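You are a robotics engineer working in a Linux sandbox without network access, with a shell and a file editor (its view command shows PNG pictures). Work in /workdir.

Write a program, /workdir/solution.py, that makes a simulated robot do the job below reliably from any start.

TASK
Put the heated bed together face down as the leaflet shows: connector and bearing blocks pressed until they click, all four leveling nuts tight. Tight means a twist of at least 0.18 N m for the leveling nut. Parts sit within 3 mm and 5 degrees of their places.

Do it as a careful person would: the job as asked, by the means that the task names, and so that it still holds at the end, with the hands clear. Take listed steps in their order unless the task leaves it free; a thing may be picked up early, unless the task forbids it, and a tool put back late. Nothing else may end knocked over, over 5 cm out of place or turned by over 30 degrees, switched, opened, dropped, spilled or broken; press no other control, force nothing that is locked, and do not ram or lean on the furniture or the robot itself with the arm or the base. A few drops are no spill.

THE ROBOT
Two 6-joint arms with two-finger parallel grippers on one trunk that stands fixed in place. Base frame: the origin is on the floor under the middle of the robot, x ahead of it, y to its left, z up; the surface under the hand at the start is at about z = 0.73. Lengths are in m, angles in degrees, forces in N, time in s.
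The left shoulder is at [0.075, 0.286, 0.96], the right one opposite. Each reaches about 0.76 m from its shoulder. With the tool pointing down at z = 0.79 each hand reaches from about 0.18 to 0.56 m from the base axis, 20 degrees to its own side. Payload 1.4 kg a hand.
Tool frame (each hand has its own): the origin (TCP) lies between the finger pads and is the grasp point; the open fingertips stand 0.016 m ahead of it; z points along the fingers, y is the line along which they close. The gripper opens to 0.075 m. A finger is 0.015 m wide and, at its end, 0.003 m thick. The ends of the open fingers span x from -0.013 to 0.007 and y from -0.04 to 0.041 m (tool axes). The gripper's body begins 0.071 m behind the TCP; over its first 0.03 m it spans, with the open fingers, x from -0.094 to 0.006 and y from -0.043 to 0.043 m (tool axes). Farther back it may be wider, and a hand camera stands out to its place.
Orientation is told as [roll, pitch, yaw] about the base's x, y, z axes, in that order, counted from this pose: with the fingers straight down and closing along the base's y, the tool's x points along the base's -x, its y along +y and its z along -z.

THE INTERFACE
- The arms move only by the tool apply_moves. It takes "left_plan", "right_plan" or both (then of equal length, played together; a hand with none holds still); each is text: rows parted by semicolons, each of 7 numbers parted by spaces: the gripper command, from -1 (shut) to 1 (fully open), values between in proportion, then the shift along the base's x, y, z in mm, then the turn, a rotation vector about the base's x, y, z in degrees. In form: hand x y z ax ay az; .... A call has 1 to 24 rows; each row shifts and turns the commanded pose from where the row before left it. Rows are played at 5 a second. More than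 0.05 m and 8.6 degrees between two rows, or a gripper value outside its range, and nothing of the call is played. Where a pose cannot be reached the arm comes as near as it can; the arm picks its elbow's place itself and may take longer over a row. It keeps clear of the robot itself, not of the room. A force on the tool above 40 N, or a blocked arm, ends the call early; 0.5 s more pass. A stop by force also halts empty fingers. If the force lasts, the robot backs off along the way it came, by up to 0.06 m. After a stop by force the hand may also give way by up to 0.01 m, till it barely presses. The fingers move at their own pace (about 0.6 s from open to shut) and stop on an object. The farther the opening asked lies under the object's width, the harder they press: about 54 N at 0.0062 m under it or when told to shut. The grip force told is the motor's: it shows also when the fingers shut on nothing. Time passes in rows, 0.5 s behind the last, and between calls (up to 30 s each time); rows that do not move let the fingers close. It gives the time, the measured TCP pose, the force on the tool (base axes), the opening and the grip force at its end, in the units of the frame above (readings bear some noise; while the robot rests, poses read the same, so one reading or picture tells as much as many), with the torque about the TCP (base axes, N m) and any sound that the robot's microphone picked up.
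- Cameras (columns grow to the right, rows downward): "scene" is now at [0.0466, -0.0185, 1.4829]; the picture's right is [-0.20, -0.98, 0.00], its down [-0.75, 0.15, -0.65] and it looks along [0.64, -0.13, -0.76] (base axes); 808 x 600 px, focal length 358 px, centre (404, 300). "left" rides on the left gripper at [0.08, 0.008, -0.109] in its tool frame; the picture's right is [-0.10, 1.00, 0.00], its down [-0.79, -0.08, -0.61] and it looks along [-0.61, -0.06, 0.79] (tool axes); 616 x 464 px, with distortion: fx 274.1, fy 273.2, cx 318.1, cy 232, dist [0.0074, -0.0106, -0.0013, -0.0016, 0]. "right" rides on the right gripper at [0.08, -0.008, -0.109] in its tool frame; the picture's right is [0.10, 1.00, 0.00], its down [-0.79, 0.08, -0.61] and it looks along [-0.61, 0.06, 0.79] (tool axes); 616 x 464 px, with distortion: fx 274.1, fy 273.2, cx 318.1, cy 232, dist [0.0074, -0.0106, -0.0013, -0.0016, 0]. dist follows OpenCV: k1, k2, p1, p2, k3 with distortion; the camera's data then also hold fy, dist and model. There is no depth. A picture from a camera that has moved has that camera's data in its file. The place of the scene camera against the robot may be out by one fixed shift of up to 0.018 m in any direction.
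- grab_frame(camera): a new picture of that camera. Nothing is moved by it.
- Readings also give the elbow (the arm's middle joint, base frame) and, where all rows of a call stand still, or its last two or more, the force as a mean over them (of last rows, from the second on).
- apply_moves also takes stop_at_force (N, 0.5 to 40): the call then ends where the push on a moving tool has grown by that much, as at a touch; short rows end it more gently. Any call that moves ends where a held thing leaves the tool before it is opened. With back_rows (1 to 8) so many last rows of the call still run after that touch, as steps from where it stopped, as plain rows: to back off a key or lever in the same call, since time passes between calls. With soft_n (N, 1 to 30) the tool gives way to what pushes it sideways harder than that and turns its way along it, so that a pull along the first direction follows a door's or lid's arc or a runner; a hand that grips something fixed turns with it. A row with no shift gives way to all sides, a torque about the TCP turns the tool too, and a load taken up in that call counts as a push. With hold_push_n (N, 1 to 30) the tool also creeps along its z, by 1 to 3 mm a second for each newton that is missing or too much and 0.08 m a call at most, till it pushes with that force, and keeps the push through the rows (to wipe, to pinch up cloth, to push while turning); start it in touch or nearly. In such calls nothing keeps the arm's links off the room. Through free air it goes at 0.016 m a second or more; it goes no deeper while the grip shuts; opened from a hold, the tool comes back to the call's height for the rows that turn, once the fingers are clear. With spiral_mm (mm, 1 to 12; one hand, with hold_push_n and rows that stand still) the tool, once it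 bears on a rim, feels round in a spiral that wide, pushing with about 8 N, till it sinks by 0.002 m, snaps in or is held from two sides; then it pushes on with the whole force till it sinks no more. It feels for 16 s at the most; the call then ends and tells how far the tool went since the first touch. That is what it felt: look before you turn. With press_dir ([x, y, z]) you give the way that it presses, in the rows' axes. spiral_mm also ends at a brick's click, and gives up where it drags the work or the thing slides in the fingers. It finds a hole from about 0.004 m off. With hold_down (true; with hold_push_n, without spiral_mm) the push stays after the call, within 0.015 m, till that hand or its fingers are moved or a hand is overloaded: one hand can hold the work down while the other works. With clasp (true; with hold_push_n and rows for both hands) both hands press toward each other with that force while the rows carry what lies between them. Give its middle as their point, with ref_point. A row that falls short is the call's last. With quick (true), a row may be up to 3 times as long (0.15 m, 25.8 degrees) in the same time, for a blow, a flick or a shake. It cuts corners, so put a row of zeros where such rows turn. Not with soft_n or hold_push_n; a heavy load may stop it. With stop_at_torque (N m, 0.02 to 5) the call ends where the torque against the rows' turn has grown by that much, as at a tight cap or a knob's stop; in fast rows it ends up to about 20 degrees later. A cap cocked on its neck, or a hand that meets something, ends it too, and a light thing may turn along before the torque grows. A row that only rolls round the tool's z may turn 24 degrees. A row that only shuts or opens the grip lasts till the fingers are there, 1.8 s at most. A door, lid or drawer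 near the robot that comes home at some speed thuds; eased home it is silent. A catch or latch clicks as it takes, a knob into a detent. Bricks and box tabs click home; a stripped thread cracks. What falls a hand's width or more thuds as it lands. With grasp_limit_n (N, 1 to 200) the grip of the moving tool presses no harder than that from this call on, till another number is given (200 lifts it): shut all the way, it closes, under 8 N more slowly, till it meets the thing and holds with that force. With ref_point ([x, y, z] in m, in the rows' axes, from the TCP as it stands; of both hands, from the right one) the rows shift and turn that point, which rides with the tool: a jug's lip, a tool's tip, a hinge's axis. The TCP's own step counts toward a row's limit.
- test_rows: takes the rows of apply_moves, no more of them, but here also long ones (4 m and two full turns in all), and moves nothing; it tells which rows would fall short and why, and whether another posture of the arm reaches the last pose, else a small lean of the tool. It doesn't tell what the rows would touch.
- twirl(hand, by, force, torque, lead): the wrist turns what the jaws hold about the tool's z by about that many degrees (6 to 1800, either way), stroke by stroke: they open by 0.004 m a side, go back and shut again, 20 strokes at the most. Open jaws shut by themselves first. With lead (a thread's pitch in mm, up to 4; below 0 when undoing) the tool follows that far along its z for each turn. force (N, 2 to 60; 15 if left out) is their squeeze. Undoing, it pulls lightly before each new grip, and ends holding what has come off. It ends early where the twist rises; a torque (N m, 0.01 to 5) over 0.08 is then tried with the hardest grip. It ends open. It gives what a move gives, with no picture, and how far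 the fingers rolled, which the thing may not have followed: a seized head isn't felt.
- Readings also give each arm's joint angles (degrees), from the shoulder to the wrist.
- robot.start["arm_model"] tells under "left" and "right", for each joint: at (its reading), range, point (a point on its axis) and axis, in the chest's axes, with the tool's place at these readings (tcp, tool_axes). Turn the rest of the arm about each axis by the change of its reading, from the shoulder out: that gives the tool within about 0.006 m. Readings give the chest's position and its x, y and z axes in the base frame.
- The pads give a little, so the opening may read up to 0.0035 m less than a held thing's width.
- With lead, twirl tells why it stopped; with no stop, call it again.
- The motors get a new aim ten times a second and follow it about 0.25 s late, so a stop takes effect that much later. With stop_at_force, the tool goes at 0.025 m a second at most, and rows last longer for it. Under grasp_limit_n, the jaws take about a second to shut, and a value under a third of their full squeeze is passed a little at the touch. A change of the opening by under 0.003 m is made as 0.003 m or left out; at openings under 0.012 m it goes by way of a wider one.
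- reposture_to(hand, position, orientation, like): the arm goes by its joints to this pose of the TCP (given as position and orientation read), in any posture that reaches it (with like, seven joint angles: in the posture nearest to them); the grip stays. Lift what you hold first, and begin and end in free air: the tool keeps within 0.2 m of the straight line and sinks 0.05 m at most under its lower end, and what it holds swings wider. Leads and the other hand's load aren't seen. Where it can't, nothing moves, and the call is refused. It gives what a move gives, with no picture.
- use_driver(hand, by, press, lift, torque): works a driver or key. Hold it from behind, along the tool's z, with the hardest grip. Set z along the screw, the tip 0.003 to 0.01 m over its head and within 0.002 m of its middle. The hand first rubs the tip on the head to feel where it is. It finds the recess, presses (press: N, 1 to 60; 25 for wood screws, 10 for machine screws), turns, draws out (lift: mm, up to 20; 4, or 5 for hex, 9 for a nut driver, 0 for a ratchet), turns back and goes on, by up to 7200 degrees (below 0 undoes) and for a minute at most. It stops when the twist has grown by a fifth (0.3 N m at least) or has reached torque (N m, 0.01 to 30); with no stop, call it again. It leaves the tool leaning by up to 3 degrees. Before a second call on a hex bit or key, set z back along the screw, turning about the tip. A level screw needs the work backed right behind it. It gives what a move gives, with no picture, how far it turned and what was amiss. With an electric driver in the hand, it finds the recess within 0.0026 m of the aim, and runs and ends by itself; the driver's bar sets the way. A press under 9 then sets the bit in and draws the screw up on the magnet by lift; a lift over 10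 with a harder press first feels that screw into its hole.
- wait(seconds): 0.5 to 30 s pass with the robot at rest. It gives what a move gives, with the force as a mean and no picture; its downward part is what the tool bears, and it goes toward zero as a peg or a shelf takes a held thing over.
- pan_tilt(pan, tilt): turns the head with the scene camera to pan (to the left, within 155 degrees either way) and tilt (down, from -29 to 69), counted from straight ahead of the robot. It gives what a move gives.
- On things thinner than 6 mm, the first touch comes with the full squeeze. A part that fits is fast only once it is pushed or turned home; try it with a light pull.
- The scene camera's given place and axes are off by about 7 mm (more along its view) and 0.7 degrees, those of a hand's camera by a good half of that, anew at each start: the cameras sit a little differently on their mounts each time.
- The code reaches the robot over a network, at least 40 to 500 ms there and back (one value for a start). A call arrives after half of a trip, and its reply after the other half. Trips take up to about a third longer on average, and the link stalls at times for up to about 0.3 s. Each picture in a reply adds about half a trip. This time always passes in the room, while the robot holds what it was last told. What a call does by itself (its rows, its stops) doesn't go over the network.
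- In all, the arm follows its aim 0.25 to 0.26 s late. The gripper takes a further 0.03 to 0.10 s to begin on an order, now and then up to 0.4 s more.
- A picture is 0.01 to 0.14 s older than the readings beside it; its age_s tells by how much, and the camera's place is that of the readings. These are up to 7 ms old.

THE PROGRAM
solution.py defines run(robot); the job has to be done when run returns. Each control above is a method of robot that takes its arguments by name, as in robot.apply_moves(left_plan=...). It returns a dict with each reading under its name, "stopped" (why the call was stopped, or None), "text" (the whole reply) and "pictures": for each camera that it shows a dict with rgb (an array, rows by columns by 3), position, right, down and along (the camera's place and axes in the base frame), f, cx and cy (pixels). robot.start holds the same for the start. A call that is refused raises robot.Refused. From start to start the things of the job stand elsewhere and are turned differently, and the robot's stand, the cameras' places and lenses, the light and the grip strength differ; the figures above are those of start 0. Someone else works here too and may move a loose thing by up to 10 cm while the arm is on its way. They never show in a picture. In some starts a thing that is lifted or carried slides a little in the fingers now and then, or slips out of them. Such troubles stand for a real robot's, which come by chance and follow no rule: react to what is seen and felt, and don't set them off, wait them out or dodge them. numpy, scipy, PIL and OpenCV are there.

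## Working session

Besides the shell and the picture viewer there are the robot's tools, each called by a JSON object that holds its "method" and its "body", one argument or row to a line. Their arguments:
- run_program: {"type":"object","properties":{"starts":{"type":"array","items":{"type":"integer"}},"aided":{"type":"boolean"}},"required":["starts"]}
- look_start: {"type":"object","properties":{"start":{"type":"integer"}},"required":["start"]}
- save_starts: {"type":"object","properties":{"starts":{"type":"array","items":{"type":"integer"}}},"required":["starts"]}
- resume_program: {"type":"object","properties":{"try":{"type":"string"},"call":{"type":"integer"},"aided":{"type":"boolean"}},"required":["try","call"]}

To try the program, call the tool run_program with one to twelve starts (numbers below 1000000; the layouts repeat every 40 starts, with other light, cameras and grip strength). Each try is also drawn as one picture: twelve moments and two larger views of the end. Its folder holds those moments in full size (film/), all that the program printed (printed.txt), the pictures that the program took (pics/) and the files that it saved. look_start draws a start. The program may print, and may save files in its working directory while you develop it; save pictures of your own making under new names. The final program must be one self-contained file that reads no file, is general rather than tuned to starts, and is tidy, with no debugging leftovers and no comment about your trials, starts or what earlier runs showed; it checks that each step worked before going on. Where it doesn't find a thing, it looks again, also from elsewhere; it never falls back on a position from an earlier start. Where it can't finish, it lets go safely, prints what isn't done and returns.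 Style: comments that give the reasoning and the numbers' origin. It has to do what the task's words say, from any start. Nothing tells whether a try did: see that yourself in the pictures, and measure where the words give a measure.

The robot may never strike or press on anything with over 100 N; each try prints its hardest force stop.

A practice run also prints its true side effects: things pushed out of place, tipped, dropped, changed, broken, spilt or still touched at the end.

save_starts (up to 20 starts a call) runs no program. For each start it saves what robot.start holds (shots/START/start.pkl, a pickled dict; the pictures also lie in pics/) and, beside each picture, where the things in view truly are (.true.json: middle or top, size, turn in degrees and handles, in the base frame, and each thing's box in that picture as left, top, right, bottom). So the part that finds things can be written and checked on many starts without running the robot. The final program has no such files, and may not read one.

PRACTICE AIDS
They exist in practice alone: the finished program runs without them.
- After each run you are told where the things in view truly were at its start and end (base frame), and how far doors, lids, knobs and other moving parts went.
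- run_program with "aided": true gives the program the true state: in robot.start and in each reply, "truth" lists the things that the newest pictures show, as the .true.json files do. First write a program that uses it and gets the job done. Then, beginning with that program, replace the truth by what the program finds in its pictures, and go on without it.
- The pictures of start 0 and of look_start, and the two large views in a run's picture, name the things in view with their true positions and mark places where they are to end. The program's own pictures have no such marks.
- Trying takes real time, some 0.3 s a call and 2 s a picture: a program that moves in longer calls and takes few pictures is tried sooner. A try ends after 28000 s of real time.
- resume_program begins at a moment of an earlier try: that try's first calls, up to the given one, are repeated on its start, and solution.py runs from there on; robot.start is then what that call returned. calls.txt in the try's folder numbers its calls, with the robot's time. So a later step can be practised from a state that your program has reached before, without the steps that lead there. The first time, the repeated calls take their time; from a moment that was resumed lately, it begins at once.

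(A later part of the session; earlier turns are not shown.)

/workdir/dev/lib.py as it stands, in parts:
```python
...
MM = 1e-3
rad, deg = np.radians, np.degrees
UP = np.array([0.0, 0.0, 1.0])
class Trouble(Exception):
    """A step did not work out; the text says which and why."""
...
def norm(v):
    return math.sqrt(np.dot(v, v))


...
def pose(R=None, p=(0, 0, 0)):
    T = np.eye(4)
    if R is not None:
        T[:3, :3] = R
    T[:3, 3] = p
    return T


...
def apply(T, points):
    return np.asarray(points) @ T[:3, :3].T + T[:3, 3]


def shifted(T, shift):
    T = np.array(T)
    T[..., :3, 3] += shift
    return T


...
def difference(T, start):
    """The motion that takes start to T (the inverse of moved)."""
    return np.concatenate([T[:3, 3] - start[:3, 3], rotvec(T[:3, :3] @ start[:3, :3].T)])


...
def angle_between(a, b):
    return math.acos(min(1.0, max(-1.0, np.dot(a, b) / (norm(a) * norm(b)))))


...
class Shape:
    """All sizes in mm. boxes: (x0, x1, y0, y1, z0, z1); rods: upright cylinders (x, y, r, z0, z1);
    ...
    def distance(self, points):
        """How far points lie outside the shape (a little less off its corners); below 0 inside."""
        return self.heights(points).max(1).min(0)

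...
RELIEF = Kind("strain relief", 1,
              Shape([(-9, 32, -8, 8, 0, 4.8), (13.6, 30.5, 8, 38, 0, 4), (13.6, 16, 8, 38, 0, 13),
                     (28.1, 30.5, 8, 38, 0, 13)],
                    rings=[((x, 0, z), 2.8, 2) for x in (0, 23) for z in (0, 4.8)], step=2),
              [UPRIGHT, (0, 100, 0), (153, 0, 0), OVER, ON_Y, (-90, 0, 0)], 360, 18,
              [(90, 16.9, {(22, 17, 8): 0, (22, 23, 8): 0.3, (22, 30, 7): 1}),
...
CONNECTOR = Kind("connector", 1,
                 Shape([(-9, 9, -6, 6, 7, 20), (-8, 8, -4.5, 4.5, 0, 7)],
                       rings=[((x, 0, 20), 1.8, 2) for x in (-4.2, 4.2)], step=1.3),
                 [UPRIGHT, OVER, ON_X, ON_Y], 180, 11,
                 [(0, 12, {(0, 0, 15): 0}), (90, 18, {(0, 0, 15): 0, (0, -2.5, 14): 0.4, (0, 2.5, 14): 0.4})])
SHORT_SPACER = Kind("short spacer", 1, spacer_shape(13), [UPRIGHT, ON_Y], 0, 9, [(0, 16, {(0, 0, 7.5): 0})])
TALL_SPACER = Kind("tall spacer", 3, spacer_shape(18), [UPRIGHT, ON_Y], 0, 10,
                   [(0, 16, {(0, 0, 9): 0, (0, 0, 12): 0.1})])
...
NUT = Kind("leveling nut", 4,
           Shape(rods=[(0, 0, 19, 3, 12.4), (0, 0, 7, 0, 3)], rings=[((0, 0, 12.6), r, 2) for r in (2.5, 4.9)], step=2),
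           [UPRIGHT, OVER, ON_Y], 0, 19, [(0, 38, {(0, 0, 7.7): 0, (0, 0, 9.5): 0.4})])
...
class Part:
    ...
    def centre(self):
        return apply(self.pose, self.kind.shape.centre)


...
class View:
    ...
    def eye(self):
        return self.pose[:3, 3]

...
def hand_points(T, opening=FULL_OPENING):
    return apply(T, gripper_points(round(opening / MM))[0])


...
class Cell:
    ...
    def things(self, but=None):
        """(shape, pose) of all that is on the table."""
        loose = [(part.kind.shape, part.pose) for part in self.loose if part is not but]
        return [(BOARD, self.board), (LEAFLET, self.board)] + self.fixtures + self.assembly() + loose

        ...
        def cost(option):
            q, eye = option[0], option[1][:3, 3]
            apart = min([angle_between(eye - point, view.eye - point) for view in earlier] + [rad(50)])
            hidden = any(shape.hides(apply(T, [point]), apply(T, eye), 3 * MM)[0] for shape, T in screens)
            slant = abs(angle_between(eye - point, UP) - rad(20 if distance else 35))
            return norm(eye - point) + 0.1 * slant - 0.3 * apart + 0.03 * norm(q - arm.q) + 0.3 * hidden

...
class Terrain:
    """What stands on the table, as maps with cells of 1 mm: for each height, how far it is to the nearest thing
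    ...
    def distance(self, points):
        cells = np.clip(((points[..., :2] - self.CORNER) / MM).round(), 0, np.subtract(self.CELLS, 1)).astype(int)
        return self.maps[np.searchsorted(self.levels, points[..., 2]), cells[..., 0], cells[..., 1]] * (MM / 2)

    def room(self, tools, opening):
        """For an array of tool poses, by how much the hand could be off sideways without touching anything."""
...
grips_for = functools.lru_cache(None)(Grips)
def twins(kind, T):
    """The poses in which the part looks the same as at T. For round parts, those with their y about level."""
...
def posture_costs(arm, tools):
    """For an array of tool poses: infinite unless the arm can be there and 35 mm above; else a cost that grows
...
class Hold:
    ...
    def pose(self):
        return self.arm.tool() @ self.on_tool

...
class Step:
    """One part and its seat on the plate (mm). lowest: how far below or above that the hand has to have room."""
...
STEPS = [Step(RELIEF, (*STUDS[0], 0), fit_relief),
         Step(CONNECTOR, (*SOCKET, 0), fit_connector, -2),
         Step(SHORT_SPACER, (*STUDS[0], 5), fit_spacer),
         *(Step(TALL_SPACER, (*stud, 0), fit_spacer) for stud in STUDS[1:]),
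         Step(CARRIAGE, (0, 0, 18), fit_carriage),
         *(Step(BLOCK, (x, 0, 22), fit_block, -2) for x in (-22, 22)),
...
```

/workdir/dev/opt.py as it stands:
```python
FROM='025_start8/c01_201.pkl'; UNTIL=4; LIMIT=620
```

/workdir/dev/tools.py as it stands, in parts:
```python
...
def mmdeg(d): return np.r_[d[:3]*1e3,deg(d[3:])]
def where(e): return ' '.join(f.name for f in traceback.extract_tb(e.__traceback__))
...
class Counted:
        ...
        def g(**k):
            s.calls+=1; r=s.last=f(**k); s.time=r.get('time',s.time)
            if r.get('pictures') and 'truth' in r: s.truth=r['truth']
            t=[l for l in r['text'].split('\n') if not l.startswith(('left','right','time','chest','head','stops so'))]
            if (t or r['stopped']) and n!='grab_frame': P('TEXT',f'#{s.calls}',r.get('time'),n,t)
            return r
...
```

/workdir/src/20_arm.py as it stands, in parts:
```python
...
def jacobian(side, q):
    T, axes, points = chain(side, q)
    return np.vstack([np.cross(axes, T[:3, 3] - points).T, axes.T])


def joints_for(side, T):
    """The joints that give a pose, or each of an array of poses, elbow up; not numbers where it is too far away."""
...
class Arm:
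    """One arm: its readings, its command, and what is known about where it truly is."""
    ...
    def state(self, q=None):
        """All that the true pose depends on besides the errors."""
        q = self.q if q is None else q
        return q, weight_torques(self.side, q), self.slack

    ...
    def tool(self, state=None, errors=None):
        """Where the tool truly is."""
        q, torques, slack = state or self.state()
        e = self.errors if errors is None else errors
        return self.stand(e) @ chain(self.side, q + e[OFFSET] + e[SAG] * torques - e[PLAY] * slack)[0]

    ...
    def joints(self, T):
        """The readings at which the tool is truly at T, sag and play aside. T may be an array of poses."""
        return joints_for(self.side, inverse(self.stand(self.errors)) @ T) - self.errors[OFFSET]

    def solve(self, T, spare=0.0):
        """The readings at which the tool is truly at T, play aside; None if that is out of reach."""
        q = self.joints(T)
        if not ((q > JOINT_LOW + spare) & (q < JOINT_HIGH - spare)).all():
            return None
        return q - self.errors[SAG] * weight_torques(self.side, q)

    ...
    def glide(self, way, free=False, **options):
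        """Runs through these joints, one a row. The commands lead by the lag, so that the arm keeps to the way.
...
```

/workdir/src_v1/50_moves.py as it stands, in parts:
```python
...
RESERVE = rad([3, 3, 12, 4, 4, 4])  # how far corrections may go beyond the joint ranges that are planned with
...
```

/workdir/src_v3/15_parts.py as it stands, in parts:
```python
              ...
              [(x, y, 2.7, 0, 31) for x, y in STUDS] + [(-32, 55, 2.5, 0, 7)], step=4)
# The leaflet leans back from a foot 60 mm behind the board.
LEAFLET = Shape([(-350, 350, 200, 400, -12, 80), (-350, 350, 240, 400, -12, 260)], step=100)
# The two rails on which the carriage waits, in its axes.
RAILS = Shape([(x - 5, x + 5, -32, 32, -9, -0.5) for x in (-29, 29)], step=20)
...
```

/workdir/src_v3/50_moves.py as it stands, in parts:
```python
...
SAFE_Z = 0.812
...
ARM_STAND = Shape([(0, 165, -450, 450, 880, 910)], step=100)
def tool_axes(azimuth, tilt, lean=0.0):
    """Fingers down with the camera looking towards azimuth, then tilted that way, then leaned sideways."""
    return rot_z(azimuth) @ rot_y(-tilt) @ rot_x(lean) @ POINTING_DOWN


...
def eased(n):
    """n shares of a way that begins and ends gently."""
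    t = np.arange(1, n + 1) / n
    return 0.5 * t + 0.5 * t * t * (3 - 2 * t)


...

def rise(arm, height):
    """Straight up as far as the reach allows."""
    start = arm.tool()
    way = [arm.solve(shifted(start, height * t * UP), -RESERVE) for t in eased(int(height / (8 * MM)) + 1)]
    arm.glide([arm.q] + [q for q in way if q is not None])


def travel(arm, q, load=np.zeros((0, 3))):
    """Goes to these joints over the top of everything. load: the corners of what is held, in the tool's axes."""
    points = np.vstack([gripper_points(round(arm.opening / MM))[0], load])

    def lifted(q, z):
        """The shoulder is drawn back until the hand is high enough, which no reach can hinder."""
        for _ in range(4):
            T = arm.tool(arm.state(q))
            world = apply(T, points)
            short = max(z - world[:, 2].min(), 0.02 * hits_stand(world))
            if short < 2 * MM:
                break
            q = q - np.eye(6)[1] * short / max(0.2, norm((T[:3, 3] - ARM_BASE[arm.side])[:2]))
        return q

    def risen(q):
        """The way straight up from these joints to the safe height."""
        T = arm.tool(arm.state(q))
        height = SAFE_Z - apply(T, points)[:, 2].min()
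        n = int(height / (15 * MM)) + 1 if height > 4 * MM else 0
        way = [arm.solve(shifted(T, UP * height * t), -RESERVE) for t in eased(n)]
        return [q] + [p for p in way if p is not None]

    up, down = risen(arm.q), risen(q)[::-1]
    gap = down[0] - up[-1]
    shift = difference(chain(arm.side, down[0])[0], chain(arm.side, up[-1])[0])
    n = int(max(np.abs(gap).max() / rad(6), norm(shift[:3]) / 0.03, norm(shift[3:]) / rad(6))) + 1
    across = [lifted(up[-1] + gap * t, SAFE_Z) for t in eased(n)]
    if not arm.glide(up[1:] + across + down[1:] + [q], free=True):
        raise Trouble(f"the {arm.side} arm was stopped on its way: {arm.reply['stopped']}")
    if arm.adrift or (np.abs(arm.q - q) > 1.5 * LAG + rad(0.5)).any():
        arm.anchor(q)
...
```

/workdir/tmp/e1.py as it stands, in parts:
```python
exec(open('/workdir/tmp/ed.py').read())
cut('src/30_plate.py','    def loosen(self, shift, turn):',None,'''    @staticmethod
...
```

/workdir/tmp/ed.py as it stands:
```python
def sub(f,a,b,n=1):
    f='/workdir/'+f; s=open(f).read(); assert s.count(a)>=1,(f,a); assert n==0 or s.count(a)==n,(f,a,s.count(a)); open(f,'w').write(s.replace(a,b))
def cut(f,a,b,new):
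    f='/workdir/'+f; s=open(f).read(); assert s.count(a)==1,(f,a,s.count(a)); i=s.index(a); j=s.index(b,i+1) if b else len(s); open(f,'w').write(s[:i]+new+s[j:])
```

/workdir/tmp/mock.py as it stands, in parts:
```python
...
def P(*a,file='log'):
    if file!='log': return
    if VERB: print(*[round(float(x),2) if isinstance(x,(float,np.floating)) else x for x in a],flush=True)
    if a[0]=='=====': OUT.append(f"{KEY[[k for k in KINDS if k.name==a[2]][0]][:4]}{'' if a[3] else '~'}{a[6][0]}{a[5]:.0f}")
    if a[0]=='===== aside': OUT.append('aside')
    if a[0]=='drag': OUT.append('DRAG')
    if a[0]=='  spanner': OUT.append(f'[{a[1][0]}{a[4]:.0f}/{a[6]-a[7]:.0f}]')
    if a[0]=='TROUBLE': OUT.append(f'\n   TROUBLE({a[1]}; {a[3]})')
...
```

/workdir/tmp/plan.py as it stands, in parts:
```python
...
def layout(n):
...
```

View /workdir/tmp/m.jpg

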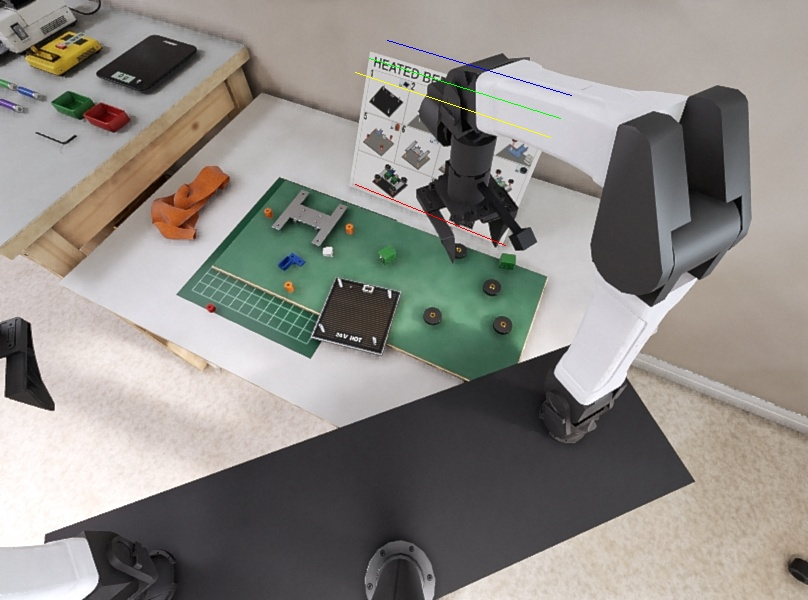

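```bash
cd /workdir; cat > tmp/t43.py <<'E'
import sys; sys.argv=sys.argv[:1]
exec(open('/workdir/tmp/plan.py').read().split("if __name__")[0])
np.set_printoptions(precision=1)
for n,k,xy in [(28,SHORT_SPACER,(206,263)),(30,RELIEF,(281,241)),(19,TALL_SPACER,(332,321)),(19,CONNECTOR,(325,-226)),(25,NUT,(676,49))]:
    c=layout(n); p=min((p for p in c.loose if p.kind is k),key=lambda p:norm(p.centre[:2]*1e3-xy)); g=grips_for(k); terr=Terrain(c.things())
    lib.ARM_STAND,old=Shape([(0,60,-450,450,880,910)],step=100),lib.ARM_STAND; t2=Terrain(c.things()); lib.ARM_STAND=old
    rows=[]
    for T0 in twins(k,p.pose):
        for i in range(len(g.tool)):
            T=T0@g.tool[i]; ok=(T[:,2,2]<-.55)&np.isfinite(g.cost[i]); T=T[ok]
            if not len(T): continue
            for a in c.arms.values():
                pc=posture_costs(a,T); r=np.max([terr.room(T,g.width[i]+x) for x in (.008,.014,.022)],0); r2=np.max([t2.room(T,g.width[i]+x) for x in (.008,.014,.022)],0)
                rows+=[(r[j]*1e3,r2[j]*1e3,pc[j],a.side,i,deg(angle_between(T[j,:3,2],-UP)),deg(a.joints(T[j])),hand_points(T[j],.03)[:,0].min()*1e3) for j in range(len(T)) if np.isfinite(pc[j])]
    print(n,k.name,len(rows))
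    for r in sorted(rows,key=lambda r:-r[0]-.3*r[1])[:5]: print('  ',*[round(float(x),1) if isinstance(x,float) else x for x in r])
    for r in sorted(rows,key=lambda r:-r[7])[:3]: print('  x',*[round(float(x),1) if isinstance(x,float) else x for x in r])
E
timeout 300 python3 -u tmp/t43.py
```

```text
28 short spacer 996
   -0.9 -0.2 3.3 left 0 36.0 [ 27.8  39.1 141.3  27.3 -24.3  39.3] 174.5
   -1.9 -1.9 3.3 left 1 36.0 [ 27.6  39.4 141.5  26.7 -24.4  39.5] 174.2
   -5.9 10.5 2.7 left 0 30.0 [ 25.1  33.2 145.8  22.8 -21.5  43.9] 172.5
   -6.8 10.5 2.5 left 0 30.0 [-43.   37.2 135.6  33.3  15.8 -30.6] 169.5
   -3.8 -3.8 2.4 left 0 30.0 [ -8.6  42.4 124.1  44.1  -3.4   5.7] 176.8
  x -13.7 -13.7 5.8 left 0 54.0 [ -7.8  65.7 100.2  68.7  -4.7   3.3] 199.5
  x -13.7 -13.7 4.7 left 0 48.0 [ -7.9  59.9 106.2  62.6  -4.5   3.9] 199.2
  x -12.6 -12.6 3.8 left 0 42.0 [ -8.1  54.  112.2  56.4  -4.2   4.5] 198.9
30 strain relief 134
   0.3 1.2 4.4 right 8 27.7 [69.5 64.9 60.  29.1 10.  72.4] 178.7
   0.0 0.0 4.4 right 10 27.7 [69.5 65.9 59.  29.2 10.  72.3] 178.7
   0.0 0.0 4.5 right 16 31.5 [68.  64.6 62.2 25.7 16.4 73.3] 181.9
   -0.0 -0.0 4.4 right 11 27.7 [69.6 66.5 58.3 29.2  9.9 72.3] 178.7
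   -0.0 -0.0 4.5 right 17 31.5 [68.1 65.  61.7 25.7 16.4 73.3] 181.8
  x -13.7 -13.7 11.1 right 14 56.1 [ 52.2  85.7  42.7  28.   53.1 -92.3] 256.6
  x -13.7 -13.7 11.2 right 20 56.1 [ 52.5  86.   42.4  27.7  53.  -92.7] 255.1
  x -14.9 -14.9 6.3 right 8 50.8 [59.5 64.8 67.9 17.5 43.8 78.7] 219.7
19 tall spacer 2229
   0.0 0.0 0.5 left 0 24.0 [  9.7  19.3 145.3   0.2 -17.9 -47.2] 194.4
   0.0 0.0 0.8 left 0 30.0 [ 13.2  18.5 149.2  -6.  -23.4 -49.2] 188.6
   0.0 0.0 1.3 left 0 36.0 [ 16.9  18.9 152.6 -12.3 -29.3 -51.2] 184.3
   0.0 0.0 1.9 left 0 42.0 [ 20.8  20.4 155.5 -18.8 -35.5 -53.1] 181.3
   0.0 0.0 2.7 left 0 48.0 [ 24.7  23.2 157.8 -25.5 -41.9 -55. ] 179.9
  x -12.6 -12.6 3.7 left 0 36.0 [ 4.6 65.4 77.  74.3 -0.2  0.3] 320.0
  x -12.6 -12.6 3.7 left 4 36.0 [ 4.6 65.  77.1 74.7 -0.2  0.3] 320.0
  x -12.6 -12.6 3.6 left 1 36.0 [ 4.6 65.4 77.5 73.9 -0.2  0.3] 318.9
19 connector 696
   1.1 1.8 0.2 right 24 18.0 [ 18.4  21.1 140.7   7.  -13.3 -48.1] 180.6
   1.1 1.8 0.2 right 20 18.0 [ 18.4  21.1 140.7   7.  -13.3 -48.1] 180.6
   0.8 0.8 0.1 right 24 12.0 [ 15.4  23.4 136.3  12.7  -8.4 -45.8] 190.0
   0.8 0.8 0.2 right 25 18.0 [ 18.3  21.6 140.7   6.5 -13.3 -48. ] 181.2
   0.8 0.8 0.1 right 20 12.0 [ 15.4  23.4 136.3  12.7  -8.4 -45.8] 190.0
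  x -13.7 -13.7 5.5 right 16 48.0 [ -1.1  71.5  76.3  76.9  21.7 -21. ] 307.0
  x -13.7 -13.7 5.6 right 24 48.0 [ -1.1  70.7  76.7  77.3  21.7 -21. ] 307.0
  x -13.7 -13.7 5.6 right 20 48.0 [ -1.1  70.7  76.7  77.3  21.7 -21. ] 307.0
25 leveling nut 74
   10.1 10.1 1.5 left 4 48.0 [-21.5  72.4  52.9   7.5  -3.5  -2.8] 505.4
   4.0 4.0 1.7 left 4 48.0 [-18.8  75.   47.1  12.8 -16.5 -15.1] 525.6
   -4.4 -4.4 1.5 left 4 48.0 [-24.3  73.2  51.1   9.3   9.6   9.2] 496.9
   -9.9 -9.9 2.1 left 4 48.0 [-26.8  78.1  40.2  18.9  22.1  22. ] 497.1
   -13.6 -13.6 1.7 left 0 48.0 [-18.8  75.2  47.1  12.6 -16.5 -15.1] 525.6
  x -14.9 -14.9 2.7 left 3 54.0 [-15.9  79.8  41.5  12.8 -31.6 -26.2] 558.8
  x -14.9 -14.9 2.7 left 7 54.0 [-15.9  79.6  41.6  13.  -31.6 -26.2] 558.8
  x -14.9 -14.9 2.7 left 2 54.0 [-15.7  78.8  43.2  12.2 -31.7 -26.3] 557.4
```

```bash
cd /workdir; cat > tmp/e2.py <<'E'
exec(open('/workdir/tmp/ed.py').read())
cut('src/50_moves.py','def rise(arm, height):','def travel(','''def upwards(arm, q, height, step):
    """The joints on the way straight up from q; where the reach ends, the shoulder alone does the rest."""
    start, way = arm.tool(arm.state(q)), [q]
    for t in eased(int(height / step) + 1):
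        above = arm.solve(shifted(start, height * t * UP), -2 * RESERVE)
        if above is None:
            left = start[2, 3] + height * t - arm.tool(arm.state(way[-1]))[2, 3]
            above = way[-1] + np.eye(6)[1] * left / jacobian(arm.side, way[-1])[2, 1]
        way.append(above)
    return way[1:]


def rise(arm, height):
    arm.glide(upwards(arm, arm.q, height, 8 * MM))


''')
cut('src/50_moves.py','''        T = arm.tool(arm.state(q))
        height = SAFE_Z''','''    up, down = risen''','''        height = SAFE_Z - apply(arm.tool(arm.state(q)), points)[:, 2].min()
        return [q] + (upwards(arm, q, height, 15 * MM) if height > 4 * MM else [])

''')
sub('src/50_moves.py','-2 * RESERVE)','-1.2 * RESERVE)')
cut('src/15_parts.py','# The leaflet leans back','# The two rails','''# The leaflet leans back by 27 degrees from a foot 50 mm behind the board; here as four steps.
LEAFLET = Shape([(-260, 260, 185 + z / 2, 400, -12, z + 65) for z in (0, 65, 130, 195)], step=100)
''')
E
python3 tmp/e2.py
cat > dev/skip.py <<'E'
_do=do; FAILS=collections.Counter(); SKIP=set(); _done=Step.done
Step.done=lambda s,c: STEPS.index(s) in SKIP or _done(s,c)
def do(cell,step):
    i=STEPS.index(step)
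    try: _do(cell,step)
    except Exception as t:
        FAILS[i]+=1
        if not isinstance(t,Trouble): P('CRASH',traceback.format_exc())
        if (i==1 and 'not go in' in str(t)) or FAILS[i]>=(3 if i<9 else 2):
            if i in (0,6): raise Enough
            SKIP.add(i); P('SKIP',i)
        raise Trouble(f'{t} @ {where(t)}')
E
cat > dev/stand.py <<'E'
_run2=run
def run(robot):
    if os.getcwd().endswith('start28'):
        arm=Arm(robot,'left'); 
        for az,tilt,y,z in [(0,-30,.263,.745),(0,-20,.263,.745),(0,0,.263,.745),(0,0,.1,.745),(90,0,.15,.745),(-90,0,.45,.745),(0,15,.1,.745),(0,30,.05,.745),(0,-30,.263,.80),(0,0,.1,.80),(0,0,.1,.85)]:
            lo,hi=.10,.42
            for _ in range(7):
                x=(lo+hi)/2; T=pose(tool_axes(rad(az),rad(tilt)),(x,y,z)); way=[pose(T[:3,:3],(.38,y,.9)),pose(T[:3,:3],(.38,y,z)),T]; c=arm.command; rows=[]
                for W in way: d=difference(W,c); c=W; rows.append(' '.join(f'{v:.3f}' for v in np.r_[0,mmdeg(d)]))
                try: txt=robot.test_rows(left_plan=';'.join(rows))['text']
                except robot.Refused as e: txt='short REFUSED '+str(e)
                bad='short' in txt and 'No row' not in txt and 'no row' not in txt
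                P(az,tilt,y,z,x*1e3,bad,txt[:330].replace('\n',' '),file='stand2')
                if bad: lo=x; last=txt
                else: hi=x
            T=pose(tool_axes(rad(az),rad(tilt)),(hi,y,z)); pts=hand_points(T,.0375); near=pts[pts[:,2]>.85]
            P(az,tilt,y,z,'x',hi*1e3,'minx',pts[:,0].min()*1e3,'z there',pts[pts[:,0].argmin(),2]*1e3,'dist',ARM_STAND.distance(pts).min()*1e3,deg(joints_for('left',T)),file='stand')
        return
    _run2(robot)
E
echo "LIMIT=3600" > dev/opt.py; python3 build.py tools full skip stand opt; export OMP_NUM_THREADS=1; timeout 200 python3 -u tmp/mock.py 3 | cut -c1-300
```

```text
built 2615 lines; long: [2152, 2270, 2333, 2462]
The heated bed is together.
3 aside DRAG relil2 conn~l8 connl2 shorl2 talll1 tall~l7 talll1 tall~l8 talll1 carrl3 blocl2 blocr2 nutl1 [l12/180] nutl2 [l17/150] nutr1 
   HIT(-2 row 0/23 at [462.2  68.4 764.6] ['take', 'use', 'park']) [l12/180] nutr2 [l17/180] | 2204s calls 994 pics 234 cpu 35
```

{"method": "run_program", "body": {
  "starts": [8,21,39,33,4,28],
  "aided": true
}}

```text
start 8: the program ran to its end; ended at 2949 s after 1777 calls; force stops 0; side effects: none; picture: runs/027_start8/film.png
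truly, at the start (base frame, m): heated bed plate middle [0.455, 0.05, 0.76], turned -90.0 degrees; strain relief middle [0.362, 0.24, 0.748], turned -4.0 degrees; tall bed spacer middle [0.256, 0.102, 0.739], turned -66.0 degrees; tall bed spacer middle [0.292, 0.153, 0.751], turned 81.0 degrees; short bed spacer middle [0.402, 0.436, 0.736], turned 50.0 degrees; tall bed spacer middle [0.33, 0.187, 0.751], turned -173.0 degrees; bed carriage middle [0.502, 0.265, 0.756], turned -90.0 degrees; heater connector middle [0.403, 0.301, 0.748], turned 112.0 degrees; linear bearing block middle [0.554, -0.057, 0.754], turned 113.0 degrees; linear bearing block middle [0.348, -0.206, 0.754], turned -113.0 degrees; leveling nut middle [0.504, -0.116, 0.748], turned 14.0 degrees; leveling nut middle [0.493, -0.264, 0.748], turned -154.0 degrees; leveling nut middle [0.291, -0.122, 0.748], turned -163.0 degrees; leveling nut middle [0.583, -0.259, 0.748], turned 112.0 degrees; green work board middle [0.44, 0.05, 0.74], turned -90.0 degrees; orange cloth middle [0.428, 0.566, 0.748], its own corners [[0.534, 0.589, 0.731], [0.427, 0.596, 0.731], [0.362, 0.496, 0.744], [0.47, 0.621, 0.732]], 25% lying open
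truly, at the end (base frame, m): heated bed plate middle [0.419, 0.028, 0.76], turned -93.0 degrees; strain relief middle [0.491, 0.068, 0.755], turned -92.0 degrees; tall bed spacer middle [0.471, -0.029, 0.758], turned 47.0 degrees; tall bed spacer middle [0.367, 0.086, 0.758], turned 176.0 degrees; bed carriage middle [0.418, 0.028, 0.772], turned -93.0 degrees; heater connector middle [0.479, 0.02, 0.76], turned 86.0 degrees; linear bearing block middle [0.419, 0.05, 0.783], turned 89.0 degrees; linear bearing block middle [0.417, 0.006, 0.783], turned -91.0 degrees; leveling nut middle [0.477, 0.08, 0.777], turned -21.0 degrees; leveling nut middle [0.361, -0.024, 0.777], turned -132.0 degrees; leveling nut middle [0.471, -0.03, 0.777], turned -36.0 degrees; leveling nut middle [0.367, 0.086, 0.777], turned 180.0 degrees; orange cloth middle [0.428, 0.566, 0.748], its own corners [[0.534, 0.589, 0.731], [0.427, 0.596, 0.731], [0.362, 0.496, 0.744], [0.47, 0.621, 0.732]], 25% lying open; red parts tray middle [0.48, 0.79, 0.873], turned -90.0 degrees
The heated bed is together.

start 21: the program ran to its end; ended at 1497 s after 873 calls; force stops 0; side effects: none; picture: runs/027_start21/film.png
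truly, at the start (base frame, m): heated bed plate middle [0.491, 0.018, 0.76], turned 87.0 degrees; strain relief middle [0.363, 0.302, 0.748], turned 5.0 degrees; tall bed spacer middle [0.305, 0.38, 0.739], turned -49.0 degrees; tall bed spacer middle [0.46, 0.199, 0.751], turned -7.0 degrees; short bed spacer middle [0.399, 0.368, 0.748], turned 138.0 degrees; tall bed spacer middle [0.406, 0.215, 0.751], turned 121.0 degrees; bed carriage middle [0.552, 0.265, 0.756], turned -90.0 degrees; heater connector middle [0.499, 0.167, 0.748], turned -76.0 degrees; linear bearing block middle [0.519, -0.111, 0.754], turned 91.0 degrees; linear bearing block middle [0.378, -0.207, 0.754], turned 11.0 degrees; leveling nut middle [0.603, -0.062, 0.748], turned 88.0 degrees; leveling nut middle [0.506, -0.254, 0.748], turned -46.0 degrees; leveling nut middle [0.448, -0.101, 0.748], turned 105.0 degrees; leveling nut middle [0.62, -0.239, 0.748], turned -149.0 degrees; green work board middle [0.49, 0.05, 0.74], turned -90.0 degrees
truly, at the end (base frame, m): heated bed plate middle [0.423, 0.011, 0.76], turned 84.0 degrees; strain relief middle [0.35, -0.025, 0.755], turned 82.0 degrees; tall bed spacer middle [0.473, -0.049, 0.758], turned -28.0 degrees; tall bed spacer middle [0.483, 0.06, 0.758], turned -26.0 degrees; short bed spacer middle [0.364, -0.039, 0.76], turned -6.0 degrees; tall bed spacer middle [0.375, 0.071, 0.758], turned 113.0 degrees; bed carriage middle [0.513, -0.094, 0.769], turned -88.0 degrees; heater connector middle [0.364, 0.022, 0.76], turned 84.0 degrees; linear bearing block middle [0.514, -0.119, 0.772], turned 93.0 degrees; linear bearing block middle [0.378, -0.207, 0.754], turned 11.0 degrees; leveling nut middle [0.603, -0.062, 0.748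], turned 88.0 degrees; leveling nut middle [0.506, -0.254, 0.748], turned -46.0 degrees; leveling nut middle [0.448, -0.101, 0.748], turned 105.0 degrees; leveling nut middle [0.62, -0.239, 0.748], turned -149.0 degrees; green work board middle [0.49, 0.05, 0.74], turned -90.0 degrees; orange cloth middle [0.478, 0.566, 0.748], its own corners [[0.584, 0.589, 0.731], [0.477, 0.595, 0.731], [0.412, 0.496, 0.744], [0.52, 0.621, 0.732]], 25% lying open
enough

start 39: the program ran to its end; ended at 2664 s after 1507 calls; force stops 0; side effects: none; picture: runs/027_start39/film.png
truly, at the start (base frame, m): heated bed plate middle [0.457, -0.009, 0.76], turned -89.0 degrees; strain relief middle [0.355, 0.16, 0.748], turned -6.0 degrees; tall bed spacer middle [0.403, 0.33, 0.751], turned 87.0 degrees; tall bed spacer middle [0.331, 0.04, 0.751], turned -177.0 degrees; short bed spacer middle [0.245, 0.18, 0.736], turned 87.0 degrees; tall bed spacer middle [0.412, 0.114, 0.751], turned -149.0 degrees; bed carriage middle [0.5, 0.207, 0.756], turned -89.0 degrees; heater connector middle [0.383, 0.242, 0.748], turned -154.0 degrees; linear bearing block middle [0.334, -0.076, 0.754], turned 92.0 degrees; linear bearing block middle [0.383, -0.302, 0.754], turned 15.0 degrees; leveling nut middle [0.402, -0.132, 0.748], turned 158.0 degrees; leveling nut middle [0.31, -0.32, 0.748], turned 162.0 degrees; leveling nut middle [0.288, -0.143, 0.746], turned -150.0 degrees; leveling nut middle [0.539, -0.308, 0.748], turned -41.0 degrees; green work board middle [0.442, -0.009, 0.74], turned -89.0 degrees
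truly, at the end (base frame, m): heated bed plate middle [0.439, -0.02, 0.76], turned -100.0 degrees; strain relief middle [0.515, 0.01, 0.755], turned -101.0 degrees; tall bed spacer middle [0.394, 0.044, 0.758], turned 29.0 degrees; tall bed spacer middle [0.482, -0.084, 0.758], turned 161.0 degrees; tall bed spacer middle [0.375, -0.064, 0.758], turned 164.0 degrees; bed carriage middle [0.439, -0.02, 0.772], turned -100.0 degrees; heater connector middle [0.497, -0.036, 0.76], turned 80.0 degrees; linear bearing block middle [0.442, 0.001, 0.783], turned 80.0 degrees; linear bearing block middle [0.435, -0.042, 0.784], turned 79.0 degrees; leveling nut middle [0.503, 0.024, 0.777], turned 132.0 degrees; leveling nut middle [0.375, -0.065, 0.777], turned 111.0 degrees; leveling nut middle [0.483, -0.084, 0.777], turned -29.0 degrees; leveling nut middle [0.394, 0.044, 0.777], turned -17.0 degrees; orange cloth middle [0.428, 0.516, 0.748], its own corners [[0.534, 0.539, 0.731], [0.427, 0.546, 0.731], [0.362, 0.446, 0.744], [0.47, 0.571, 0.732]], 25% lying open; red parts tray middle [0.48, 0.74, 0.873], turned -90.0 degrees; hex key middle [0.39, 0.82, 0.862], turned -90.0 degrees
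The heated bed is together.

start 33: the program ran to its end; ended at 2948 s after 1431 calls; force stops 0; side effects: none; picture: runs/027_start33/film.png
truly, at the start (base frame, m): heated bed plate middle [0.538, 0.0, 0.76], turned -21.0 degrees; strain relief middle [0.4, 0.187, 0.748], turned 164.0 degrees; tall bed spacer middle [0.365, 0.277, 0.751], turned -33.0 degrees; tall bed spacer middle [0.524, 0.12, 0.751], turned -71.0 degrees; short bed spacer middle [0.469, 0.318, 0.748], turned -176.0 degrees; tall bed spacer middle [0.368, 0.051, 0.751], turned -132.0 degrees; bed carriage middle [0.552, 0.215, 0.756], turned -90.0 degrees; heater connector middle [0.36, 0.101, 0.748], turned -168.0 degrees; linear bearing block middle [0.366, -0.167, 0.754], turned 160.0 degrees; linear bearing block middle [0.623, -0.315, 0.754], turned -83.0 degrees; leveling nut middle [0.504, -0.188, 0.748], turned -44.0 degrees; leveling nut middle [0.407, -0.251, 0.748], turned -55.0 degrees; leveling nut middle [0.309, -0.063, 0.736], turned -87.0 degrees; leveling nut middle [0.427, -0.317, 0.748], turned 63.0 degrees; green work board middle [0.49, 0.0, 0.74], turned -90.0 degrees
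truly, at the end (base frame, m): heated bed plate middle [0.417, -0.005, 0.76], turned -11.0 degrees; strain relief middle [0.389, 0.072, 0.755], turned -13.0 degrees; tall bed spacer middle [0.482, 0.038, 0.758], turned -54.0 degrees; tall bed spacer middle [0.46, -0.069, 0.758], turned 156.0 degrees; bed carriage middle [0.417, -0.005, 0.772], turned -11.0 degrees; heater connector middle [0.434, 0.053, 0.76], turned 168.0 degrees; linear bearing block middle [0.395, -0.001, 0.783], turned 169.0 degrees; linear bearing block middle [0.438, -0.01, 0.783], turned 169.0 degrees; leveling nut middle [0.482, 0.038, 0.777], turned -46.0 degrees; leveling nut middle [0.461, -0.07, 0.777], turned -68.0 degrees; leveling nut middle [0.374, 0.06, 0.777], turned -62.0 degrees; leveling nut middle [0.353, -0.048, 0.777], turned 67.0 degrees; orange cloth middle [0.478, 0.515, 0.748], its own corners [[0.584, 0.539, 0.731], [0.477, 0.545, 0.731], [0.408, 0.442, 0.741], [0.52, 0.571, 0.732]], 25% lying open; red parts tray middle [0.53, 0.74, 0.873], turned -90.0 degrees; hex key middle [0.44, 0.82, 0.862], turned -90.0 degrees
The heated bed is together.

start 4: the program ran to its end; ended at 2013 s after 1054 calls; force stops 1, the hardest at 236 N; side effects: none; picture: runs/027_start4/film.png
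truly, at the start (base frame, m): heated bed plate middle [0.455, 0.05, 0.76], turned -90.0 degrees; strain relief middle [0.275, 0.199, 0.744], turned 103.0 degrees; tall bed spacer middle [0.347, 0.415, 0.738], turned 0.0 degrees; tall bed spacer middle [0.521, 0.158, 0.751], turned -38.0 degrees; short bed spacer middle [0.445, 0.371, 0.748], turned 93.0 degrees; tall bed spacer middle [0.377, 0.234, 0.751], turned 134.0 degrees; bed carriage middle [0.502, 0.265, 0.756], turned -90.0 degrees; heater connector middle [0.31, 0.122, 0.748], turned 42.0 degrees; linear bearing block middle [0.251, 0.009, 0.742], turned 2.0 degrees; linear bearing block middle [0.449, -0.272, 0.754], turned 148.0 degrees; leveling nut middle [0.476, -0.093, 0.748], turned 118.0 degrees; leveling nut middle [0.508, -0.212, 0.748], turned 115.0 degrees; leveling nut middle [0.334, 0.002, 0.748], turned 42.0 degrees; leveling nut middle [0.408, -0.19, 0.748], turned -32.0 degrees; green work board middle [0.44, 0.05, 0.74], turned -90.0 degrees
truly, at the end (base frame, m): heated bed plate middle [0.199, 0.217, 0.766], turned 62.0 degrees; strain relief middle [0.24, 0.146, 0.77], turned 62.0 degrees; leveling nut middle [0.222, 0.142, 0.744], turned -70.0 degrees; leveling nut middle [0.508, -0.212, 0.748], turned 115.0 degrees; leveling nut middle [0.354, -0.12, 0.748], turned 31.0 degrees; leveling nut middle [0.408, -0.19, 0.748], turned -32.0 degrees; orange cloth middle [0.428, 0.565, 0.748], its own corners [[0.534, 0.589, 0.731], [0.427, 0.596, 0.731], [0.359, 0.491, 0.74], [0.469, 0.625, 0.733]], 26% lying open
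Stopped, because the bed plate is not to be seen.
Not done: 4 x leveling nut

start 28: the program ran to its end; ended at 6 s after 77 calls; force stops 0; side effects: none; picture: runs/027_start28/film.png
truly, at the start (base frame, m): heated bed plate middle [0.455, 0.0, 0.76], turned -90.0 degrees; strain relief middle [0.394, 0.14, 0.748], turned 113.0 degrees; tall bed spacer middle [0.296, 0.284, 0.751], turned 153.0 degrees; tall bed spacer middle [0.451, 0.105, 0.751], turned -2.0 degrees; short bed spacer middle [0.206, 0.263, 0.736], turned 88.0 degrees; tall bed spacer middle [0.354, 0.254, 0.751], turned 108.0 degrees; bed carriage middle [0.502, 0.215, 0.756], turned -90.0 degrees; heater connector middle [0.368, 0.22, 0.748], turned 38.0 degrees; linear bearing block middle [0.538, -0.137, 0.754], turned -133.0 degrees; linear bearing block middle [0.346, -0.319, 0.754], turned 57.0 degrees; leveling nut middle [0.305, -0.002, 0.748], turned 50.0 degrees; leveling nut middle [0.5, -0.219, 0.748], turned 46.0 degrees; leveling nut middle [0.372, -0.167, 0.748], turned -50.0 degrees; leveling nut middle [0.531, -0.316, 0.748], turned 143.0 degrees; orange cloth middle [0.428, 0.516, 0.748], its own corners [[0.534, 0.539, 0.731], [0.427, 0.546, 0.731], [0.362, 0.446, 0.744], [0.47, 0.571, 0.732]], 25% lying open; green work board middle [0.44, 0.0, 0.74], turned -90.0 degrees
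truly, at the end (base frame, m): heated bed plate middle [0.455, 0.0, 0.76], turned -90.0 degrees; strain relief middle [0.394, 0.14, 0.748], turned 113.0 degrees; tall bed spacer middle [0.296, 0.284, 0.751], turned 153.0 degrees; tall bed spacer middle [0.451, 0.105, 0.751], turned -2.0 degrees; short bed spacer middle [0.206, 0.263, 0.736], turned 88.0 degrees; tall bed spacer middle [0.354, 0.254, 0.751], turned 108.0 degrees; bed carriage middle [0.502, 0.215, 0.756], turned -90.0 degrees; heater connector middle [0.368, 0.22, 0.748], turned 38.0 degrees; linear bearing block middle [0.538, -0.137, 0.754], turned -133.0 degrees; linear bearing block middle [0.346, -0.319, 0.754], turned 57.0 degrees; leveling nut middle [0.305, -0.002, 0.748], turned 50.0 degrees; leveling nut middle [0.5, -0.219, 0.748], turned 46.0 degrees; leveling nut middle [0.372, -0.167, 0.748], turned -50.0 degrees; leveling nut middle [0.531, -0.316, 0.748], turned 143.0 degrees; orange cloth middle [0.428, 0.516, 0.748], its own corners [[0.534, 0.539, 0.731], [0.427, 0.546, 0.731], [0.362, 0.446, 0.744], [0.47, 0.571, 0.732]], 25% lying open; green work board middle [0.44, 0.0, 0.74], turned -90.0 degrees
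```

```bash
cd /workdir; cat runs/027_start28/stand.txt; head -8 runs/027_start28/stand2.txt; for s in 8 21 39 33 4; do echo == $s; grep -n "TROUBLE\|SKIP\|CRASH\|^END\|TEXT" runs/027_start$s/log.txt | cut -c1-220; grep "^=====" runs/027_start$s/log.txt | awk '{printf "%s:%s%s ",$2,$3,$4}'; echo; done
```

```text
0 -30 0.26 0.74 x 420.0 minx 384.92 z there 908.86 dist 219.92 [-4.4 79.4 42.2 88.3 -2.2  3.8]
0 -20 0.26 0.74 x 152.5 minx 89.5 z there 900.28 dist -9.72 [-11.   27.  148.4  24.3  -3.7  10.3]
0 0 0.26 0.74 x 257.5 minx 145.19 z there 869.37 dist 5.41 [ -8.7  22.2 142.   15.9  -0.    8.7]
0 0 0.1 0.74 x 257.5 minx 145.19 z there 869.37 dist 5.41 [-39.6  31.7 124.2  24.1  -0.   39.6]
90 0 0.15 0.74 x 255.0 minx 210.0 z there 803.0 dist 45.0 [-28.5  19.1 147.4  13.5  -0.  118.5]
-90 0 0.45 0.74 x 250.0 minx 205.0 z there 803.0 dist 40.0 [  29.2   18.5  148.4   13.1   -0.  -119.2]
0 15 0.1 0.74 x 292.5 minx 151.83 z there 836.06 dist 18.38 [-40.8  27.8 129.9  10.8   9.7  39.8]
0 30 0.05 0.74 x 312.5 minx 153.05 z there 796.55 dist 53.78 [-50.3  30.7 128.1   1.   22.6  46.2]
0 -30 0.26 0.8 x 420.0 minx 384.92 z there 963.86 dist 219.92 [-4.4 73.  42.3 94.5 -2.2  3.8]
0 0 0.1 0.8 x 170.0 minx 57.69 z there 924.37 dist -11.64 [-52.4  11.8 136.9  31.3  -0.   52.4]
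0 0 0.1 0.85 x 170.0 minx 57.69 z there 974.37 dist -1.5 [-52.4   3.9 131.7  44.4  -0.   52.4]
0 -30 0.26 0.74 260.0 True left hand would fall short: row 1, 2 (row 1: joint 4 at its end (1 is at the shoulder); short by 0.058 m and 8.0 degrees; another posture of the arm reaches the last pose)
0 -30 0.26 0.74 340.0 True left hand would fall short: row 1, 2 (row 1: joint 4 at its end (1 is at the shoulder); short by 0.058 m and 8.0 degrees; another posture of the arm reaches the last pose)
0 -30 0.26 0.74 380.0 True left hand would fall short: row 1, 2 (row 1: joint 4 at its end (1 is at the shoulder); short by 0.058 m and 8.0 degrees; another posture of the arm reaches the last pose)
0 -30 0.26 0.74 400.0 True left hand would fall short: row 1, 2 (row 1: joint 4 at its end (1 is at the shoulder); short by 0.058 m and 8.0 degrees; another posture of the arm reaches the last pose)
0 -30 0.26 0.74 410.0 True left hand would fall short: row 1, 2 (row 1: joint 4 at its end (1 is at the shoulder); short by 0.058 m and 8.0 degrees; another posture of the arm reaches the last pose)
0 -30 0.26 0.74 415.0 True left hand would fall short: row 1, 2 (row 1: joint 4 at its end (1 is at the shoulder); short by 0.058 m and 8.0 degrees; another posture of the arm reaches the last pose)
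0 -30 0.26 0.74 417.5 True left hand would fall short: row 1, 2 (row 1: joint 4 at its end (1 is at the shoulder); short by 0.058 m and 8.0 degrees; another posture of the arm reaches the last pose)
0 -20 0.26 0.74 260.0 False every row is in reach
== 8
101:TEXT #275 471.1 apply_moves ['heard: snap']
107:TROUBLE the short spacer is no longer where it was @ do do mount take 482.9 assemble do
217:TEXT #505 800.8 apply_moves ['heard: snap']
219:TEXT #506 801.5 apply_moves ['stopped in row 1 (right hand): the arm was blocked; the commanded pose is now the measured one']
235:TEXT #536 840.1 apply_moves ['heard: snap']
280:TEXT #698 1159.6 apply_moves ['stopped in row 24 (left hand): the torque grew by the amount asked; the commanded pose is now the measured one']
362:TROUBLE the leveling nut does not go on @ do do mount put_on fit_nut start_on 1401.7 assemble do
413:TEXT #1088 1838.9 apply_moves ['stopped in row 8 (right hand): the torque grew by the amount asked; the commanded pose is now the measured one']
520:TEXT #1399 2364.1 apply_moves ['stopped in row 3 (right hand): the torque grew by the amount asked; the commanded pose is now the measured one']
587:TEXT #1488 2472.7 apply_moves ['stopped in row 4 (right hand): the torque grew by the amount asked; the commanded pose is now the measured one']
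641:TEXT #1660 2803.9 apply_moves ['stopped in row 2 (left hand): the torque grew by the amount asked; the commanded pose is now the measured one']
708:TEXT #1753 2916.9 apply_moves ['stopped in row 7 (left hand): the torque grew by the amount asked; the commanded pose is now the measured one']
717:END 1777 2948.7 cpu 162.08
246.3:strainrelief 327.3:connectorcost 368.4:connectorcost 411.0:connectorfinal 475.7:shortspacer 543.4:shortspacer 522.2:tallspacer 623.4:tallspacer 579.2:tallspacer 703.1:carriagefinal 665.0:bearingblock 804.7:bearingblock 844.6:levelingnut 894.2:levelingnut 1455.5:levelingnut 1877.1:levelingnut 2509.5:levelingnut 
== 21
77:TEXT #232 400.9 apply_moves ['heard: snap']
213:TEXT #512 783.0 apply_moves ['heard: snap']
221:TEXT #518 789.6 apply_moves ['stopped in row 3 (right hand): the arm was blocked; the commanded pose is now the measured one']
237:TEXT #551 827.0 apply_moves ['stopped in row 3 (right hand): the arm was blocked; the commanded pose is now the measured one']
253:TEXT #586 866.0 apply_moves ['stopped in row 3 (right hand): the arm was blocked; the commanded pose is now the measured one']
269:TEXT #621 905.6 apply_moves ['stopped in row 3 (right hand): the arm was blocked; the commanded pose is now the measured one']
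285:TEXT #644 930.7 apply_moves ['stopped in row 3 (right hand): the arm was blocked; the commanded pose is now the measured one']
289:TROUBLE the bearing block does not go on @ do do mount put_on fit_block start_on 930.7 assemble do
311:TROUBLE no carriage is to be found @ do do mount choose_carry 1121.8 assemble do
332:TROUBLE no carriage is to be found @ do do mount choose_carry 1305.6 assemble do
353:END 873 1496.8 cpu 230.39
248.3:strainrelief 301.2:connectorcost 348.3:connectorfinal 405.5:shortspacer 449.2:tallspacer 484.5:tallspacer 518.4:tallspacer 585.6:carriagefinal 223.4:bearingblock 
== 39
66:TROUBLE the connector is not where it was set down @ do do mount set_down 420.1 assemble do
106:TEXT #304 574.8 apply_moves ['heard: snap']
172:TROUBLE the tall spacer has shifted too far in the fingers @ do do mount put_on fit_spacer start_on line_up 737.8 assemble do
229:TEXT #556 956.2 apply_moves ['heard: snap']
247:TEXT #589 1000.9 apply_moves ['heard: snap']
291:TEXT #734 1307.5 apply_moves ['stopped in row 3 (left hand): the torque grew by the amount asked; the commanded pose is now the measured one']
360:TEXT #833 1444.0 apply_moves ['stopped in row 12 (left hand): the torque grew by the amount asked; the commanded pose is now the measured one']
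403:TEXT #948 1663.1 apply_moves ['stopped in row 5 (right hand): the torque grew by the amount asked; the commanded pose is now the measured one']
415:TEXT #990 1760.3 apply_moves ['stopped in row 4 (right hand): the torque grew by the amount asked; the commanded pose is now the measured one']
484:TEXT #1090 1896.8 apply_moves ['stopped in row 4 (right hand): the torque grew by the amount asked; the commanded pose is now the measured one']
531:TEXT #1234 2206.1 apply_moves ['stopped in row 24 (right hand): the torque grew by the amount asked; the commanded pose is now the measured one']
596:TEXT #1315 2299.9 apply_moves ['stopped in row 4 (right hand): the torque grew by the amount asked; the commanded pose is now the measured one']
663:TEXT #1482 2625.2 apply_moves ['stopped in row 24 (left hand): the torque grew by the amount asked; the commanded pose is now the measured one']
672:END 1507 2663.8 cpu 125.69
aside:bearingblock 292.7:strainrelief 360.9:connectorcost 474.1:connectorcost 516.1:connectorfinal 529.9:shortspacer 584.6:tallspacer 631.1:tallspacer 719.5:tallspacer 813.1:tallspacer 859.5:carriagefinal 825.8:bearingblock 960.9:bearingblock 921.6:levelingnut 1484.3:levelingnut 1923.1:levelingnut 2344.2:levelingnut 
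== 33
85:TEXT #246 513.1 apply_moves ['heard: snap']
191:TEXT #429 812.8 apply_moves ['heard: snap']
212:TROUBLE the bearing block has shifted too far in the fingers @ do do mount put_on fit_block start_on line_up 901.6 assemble do
249:TEXT #567 1091.4 apply_moves ['stopped in row 3 (left hand): the arm was blocked; the commanded pose is now the measured one']
255:TROUBLE the bearing block has shifted too far in the fingers @ do do mount put_on fit_block start_on line_up 1095.6 assemble do
284:TEXT #650 1247.6 apply_moves ['heard: snap']
327:TEXT #802 1608.3 apply_moves ['stopped in row 4 (left hand): the torque grew by the amount asked; the commanded pose is now the measured one']
370:TEXT #929 1879.3 apply_moves ['stopped in row 4 (left hand): the torque grew by the amount asked; the commanded pose is now the measured one']
386:TEXT #997 2042.6 apply_moves ['stopped in row 9 (left hand): the torque grew by the amount asked; the commanded pose is now the measured one']
448:TEXT #1217 2483.3 apply_moves ['stopped in row 15 (right hand): the torque grew by the amount asked; the commanded pose is now the measured one']
504:TEXT #1403 2902.9 apply_moves ['stopped in row 13 (right hand): the torque grew by the amount asked; the commanded pose is now the measured one']
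514:END 1431 2947.8 cpu 147.84
aside:tallspacer 336.3:strainrelief 404.5:connectorcost 454.3:connectorfinal 523.9:shortspacer 574.4:tallspacer 352.2:tallspacer 623.6:tallspacer 719.3:carriagefinal 679.0:bearingblock 817.9:bearingblock 863.7:bearingblock 977.6:bearingblock 1032.6:bearingblock 1167.4:bearingblock 1252.7:levelingnut 1181.6:levelingnut 1695.7:levelingnut 2525.2:levelingnut 
== 4
81:TROUBLE the connector is not where it was set down @ do do mount set_down 598.2 assemble do
107:TROUBLE the connector has shifted too far in the fingers @ do do mount put_on fit_connector line_up 749.5 assemble do
149:TEXT #465 957.0 apply_moves ['heard: snap']
266:TEXT #717 1415.8 apply_moves ['heard: snap']
272:TROUBLE the bearing block is no longer where it was @ do do mount take 1430.4 assemble do
292:TEXT #783 1548.2 apply_moves ['heard: snap']
365:TROUBLE the left hand does not reach [0.4 0.1 1.1] @ do do mount put_on fit_nut start_on line_up lift straight reach 1836.0 assemble do
366:TEXT #970 1871.8 apply_moves ['stopped in row 10 (left hand): the force on the tool passed its limit at 236 N (the readings are from after the stop); the commanded pose is now the measured one']
367:TROUBLE the left arm was stopped on its way: stopped in row 10 (left hand): the force on the tool passed its limit at 236 N (the readings are from after the stop); the commanded pose is now the measured one 1871.8 as
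368:TROUBLE the bed plate is not to be seen 1893.0 assemble take_stock check_plate spot_plate
369:TROUBLE the bed plate is not to be seen 1920.0 assemble take_stock check_plate spot_plate
370:TROUBLE the bed plate is not to be seen 1947.4 assemble take_stock check_plate spot_plate
371:TROUBLE the bed plate is not to be seen 1974.8 assemble take_stock check_plate spot_plate
372:TROUBLE the bed plate is not to be seen 2002.3 assemble take_stock check_plate spot_plate
373:END 1054 2012.9 cpu 148.6
aside:levelingnut 356.1:strainrelief 415.1:strainrelief 485.6:connectorcost 536.7:connectorcost 656.1:connectorcost 719.1:connectorfinal 809.5:connectorcost 878.1:connectorfinal 962.3:shortspacer 1004.3:tallspacer 1051.8:tallspacer 1095.9:tallspacer 1149.9:tallspacer 1209.3:carriagefinal 1164.2:bearingblock 1308.5:bearingblock 1367.6:bearingblock 1421.2:bearingblock 1476.4:bearingblock 1492.2:levelingnut 
```

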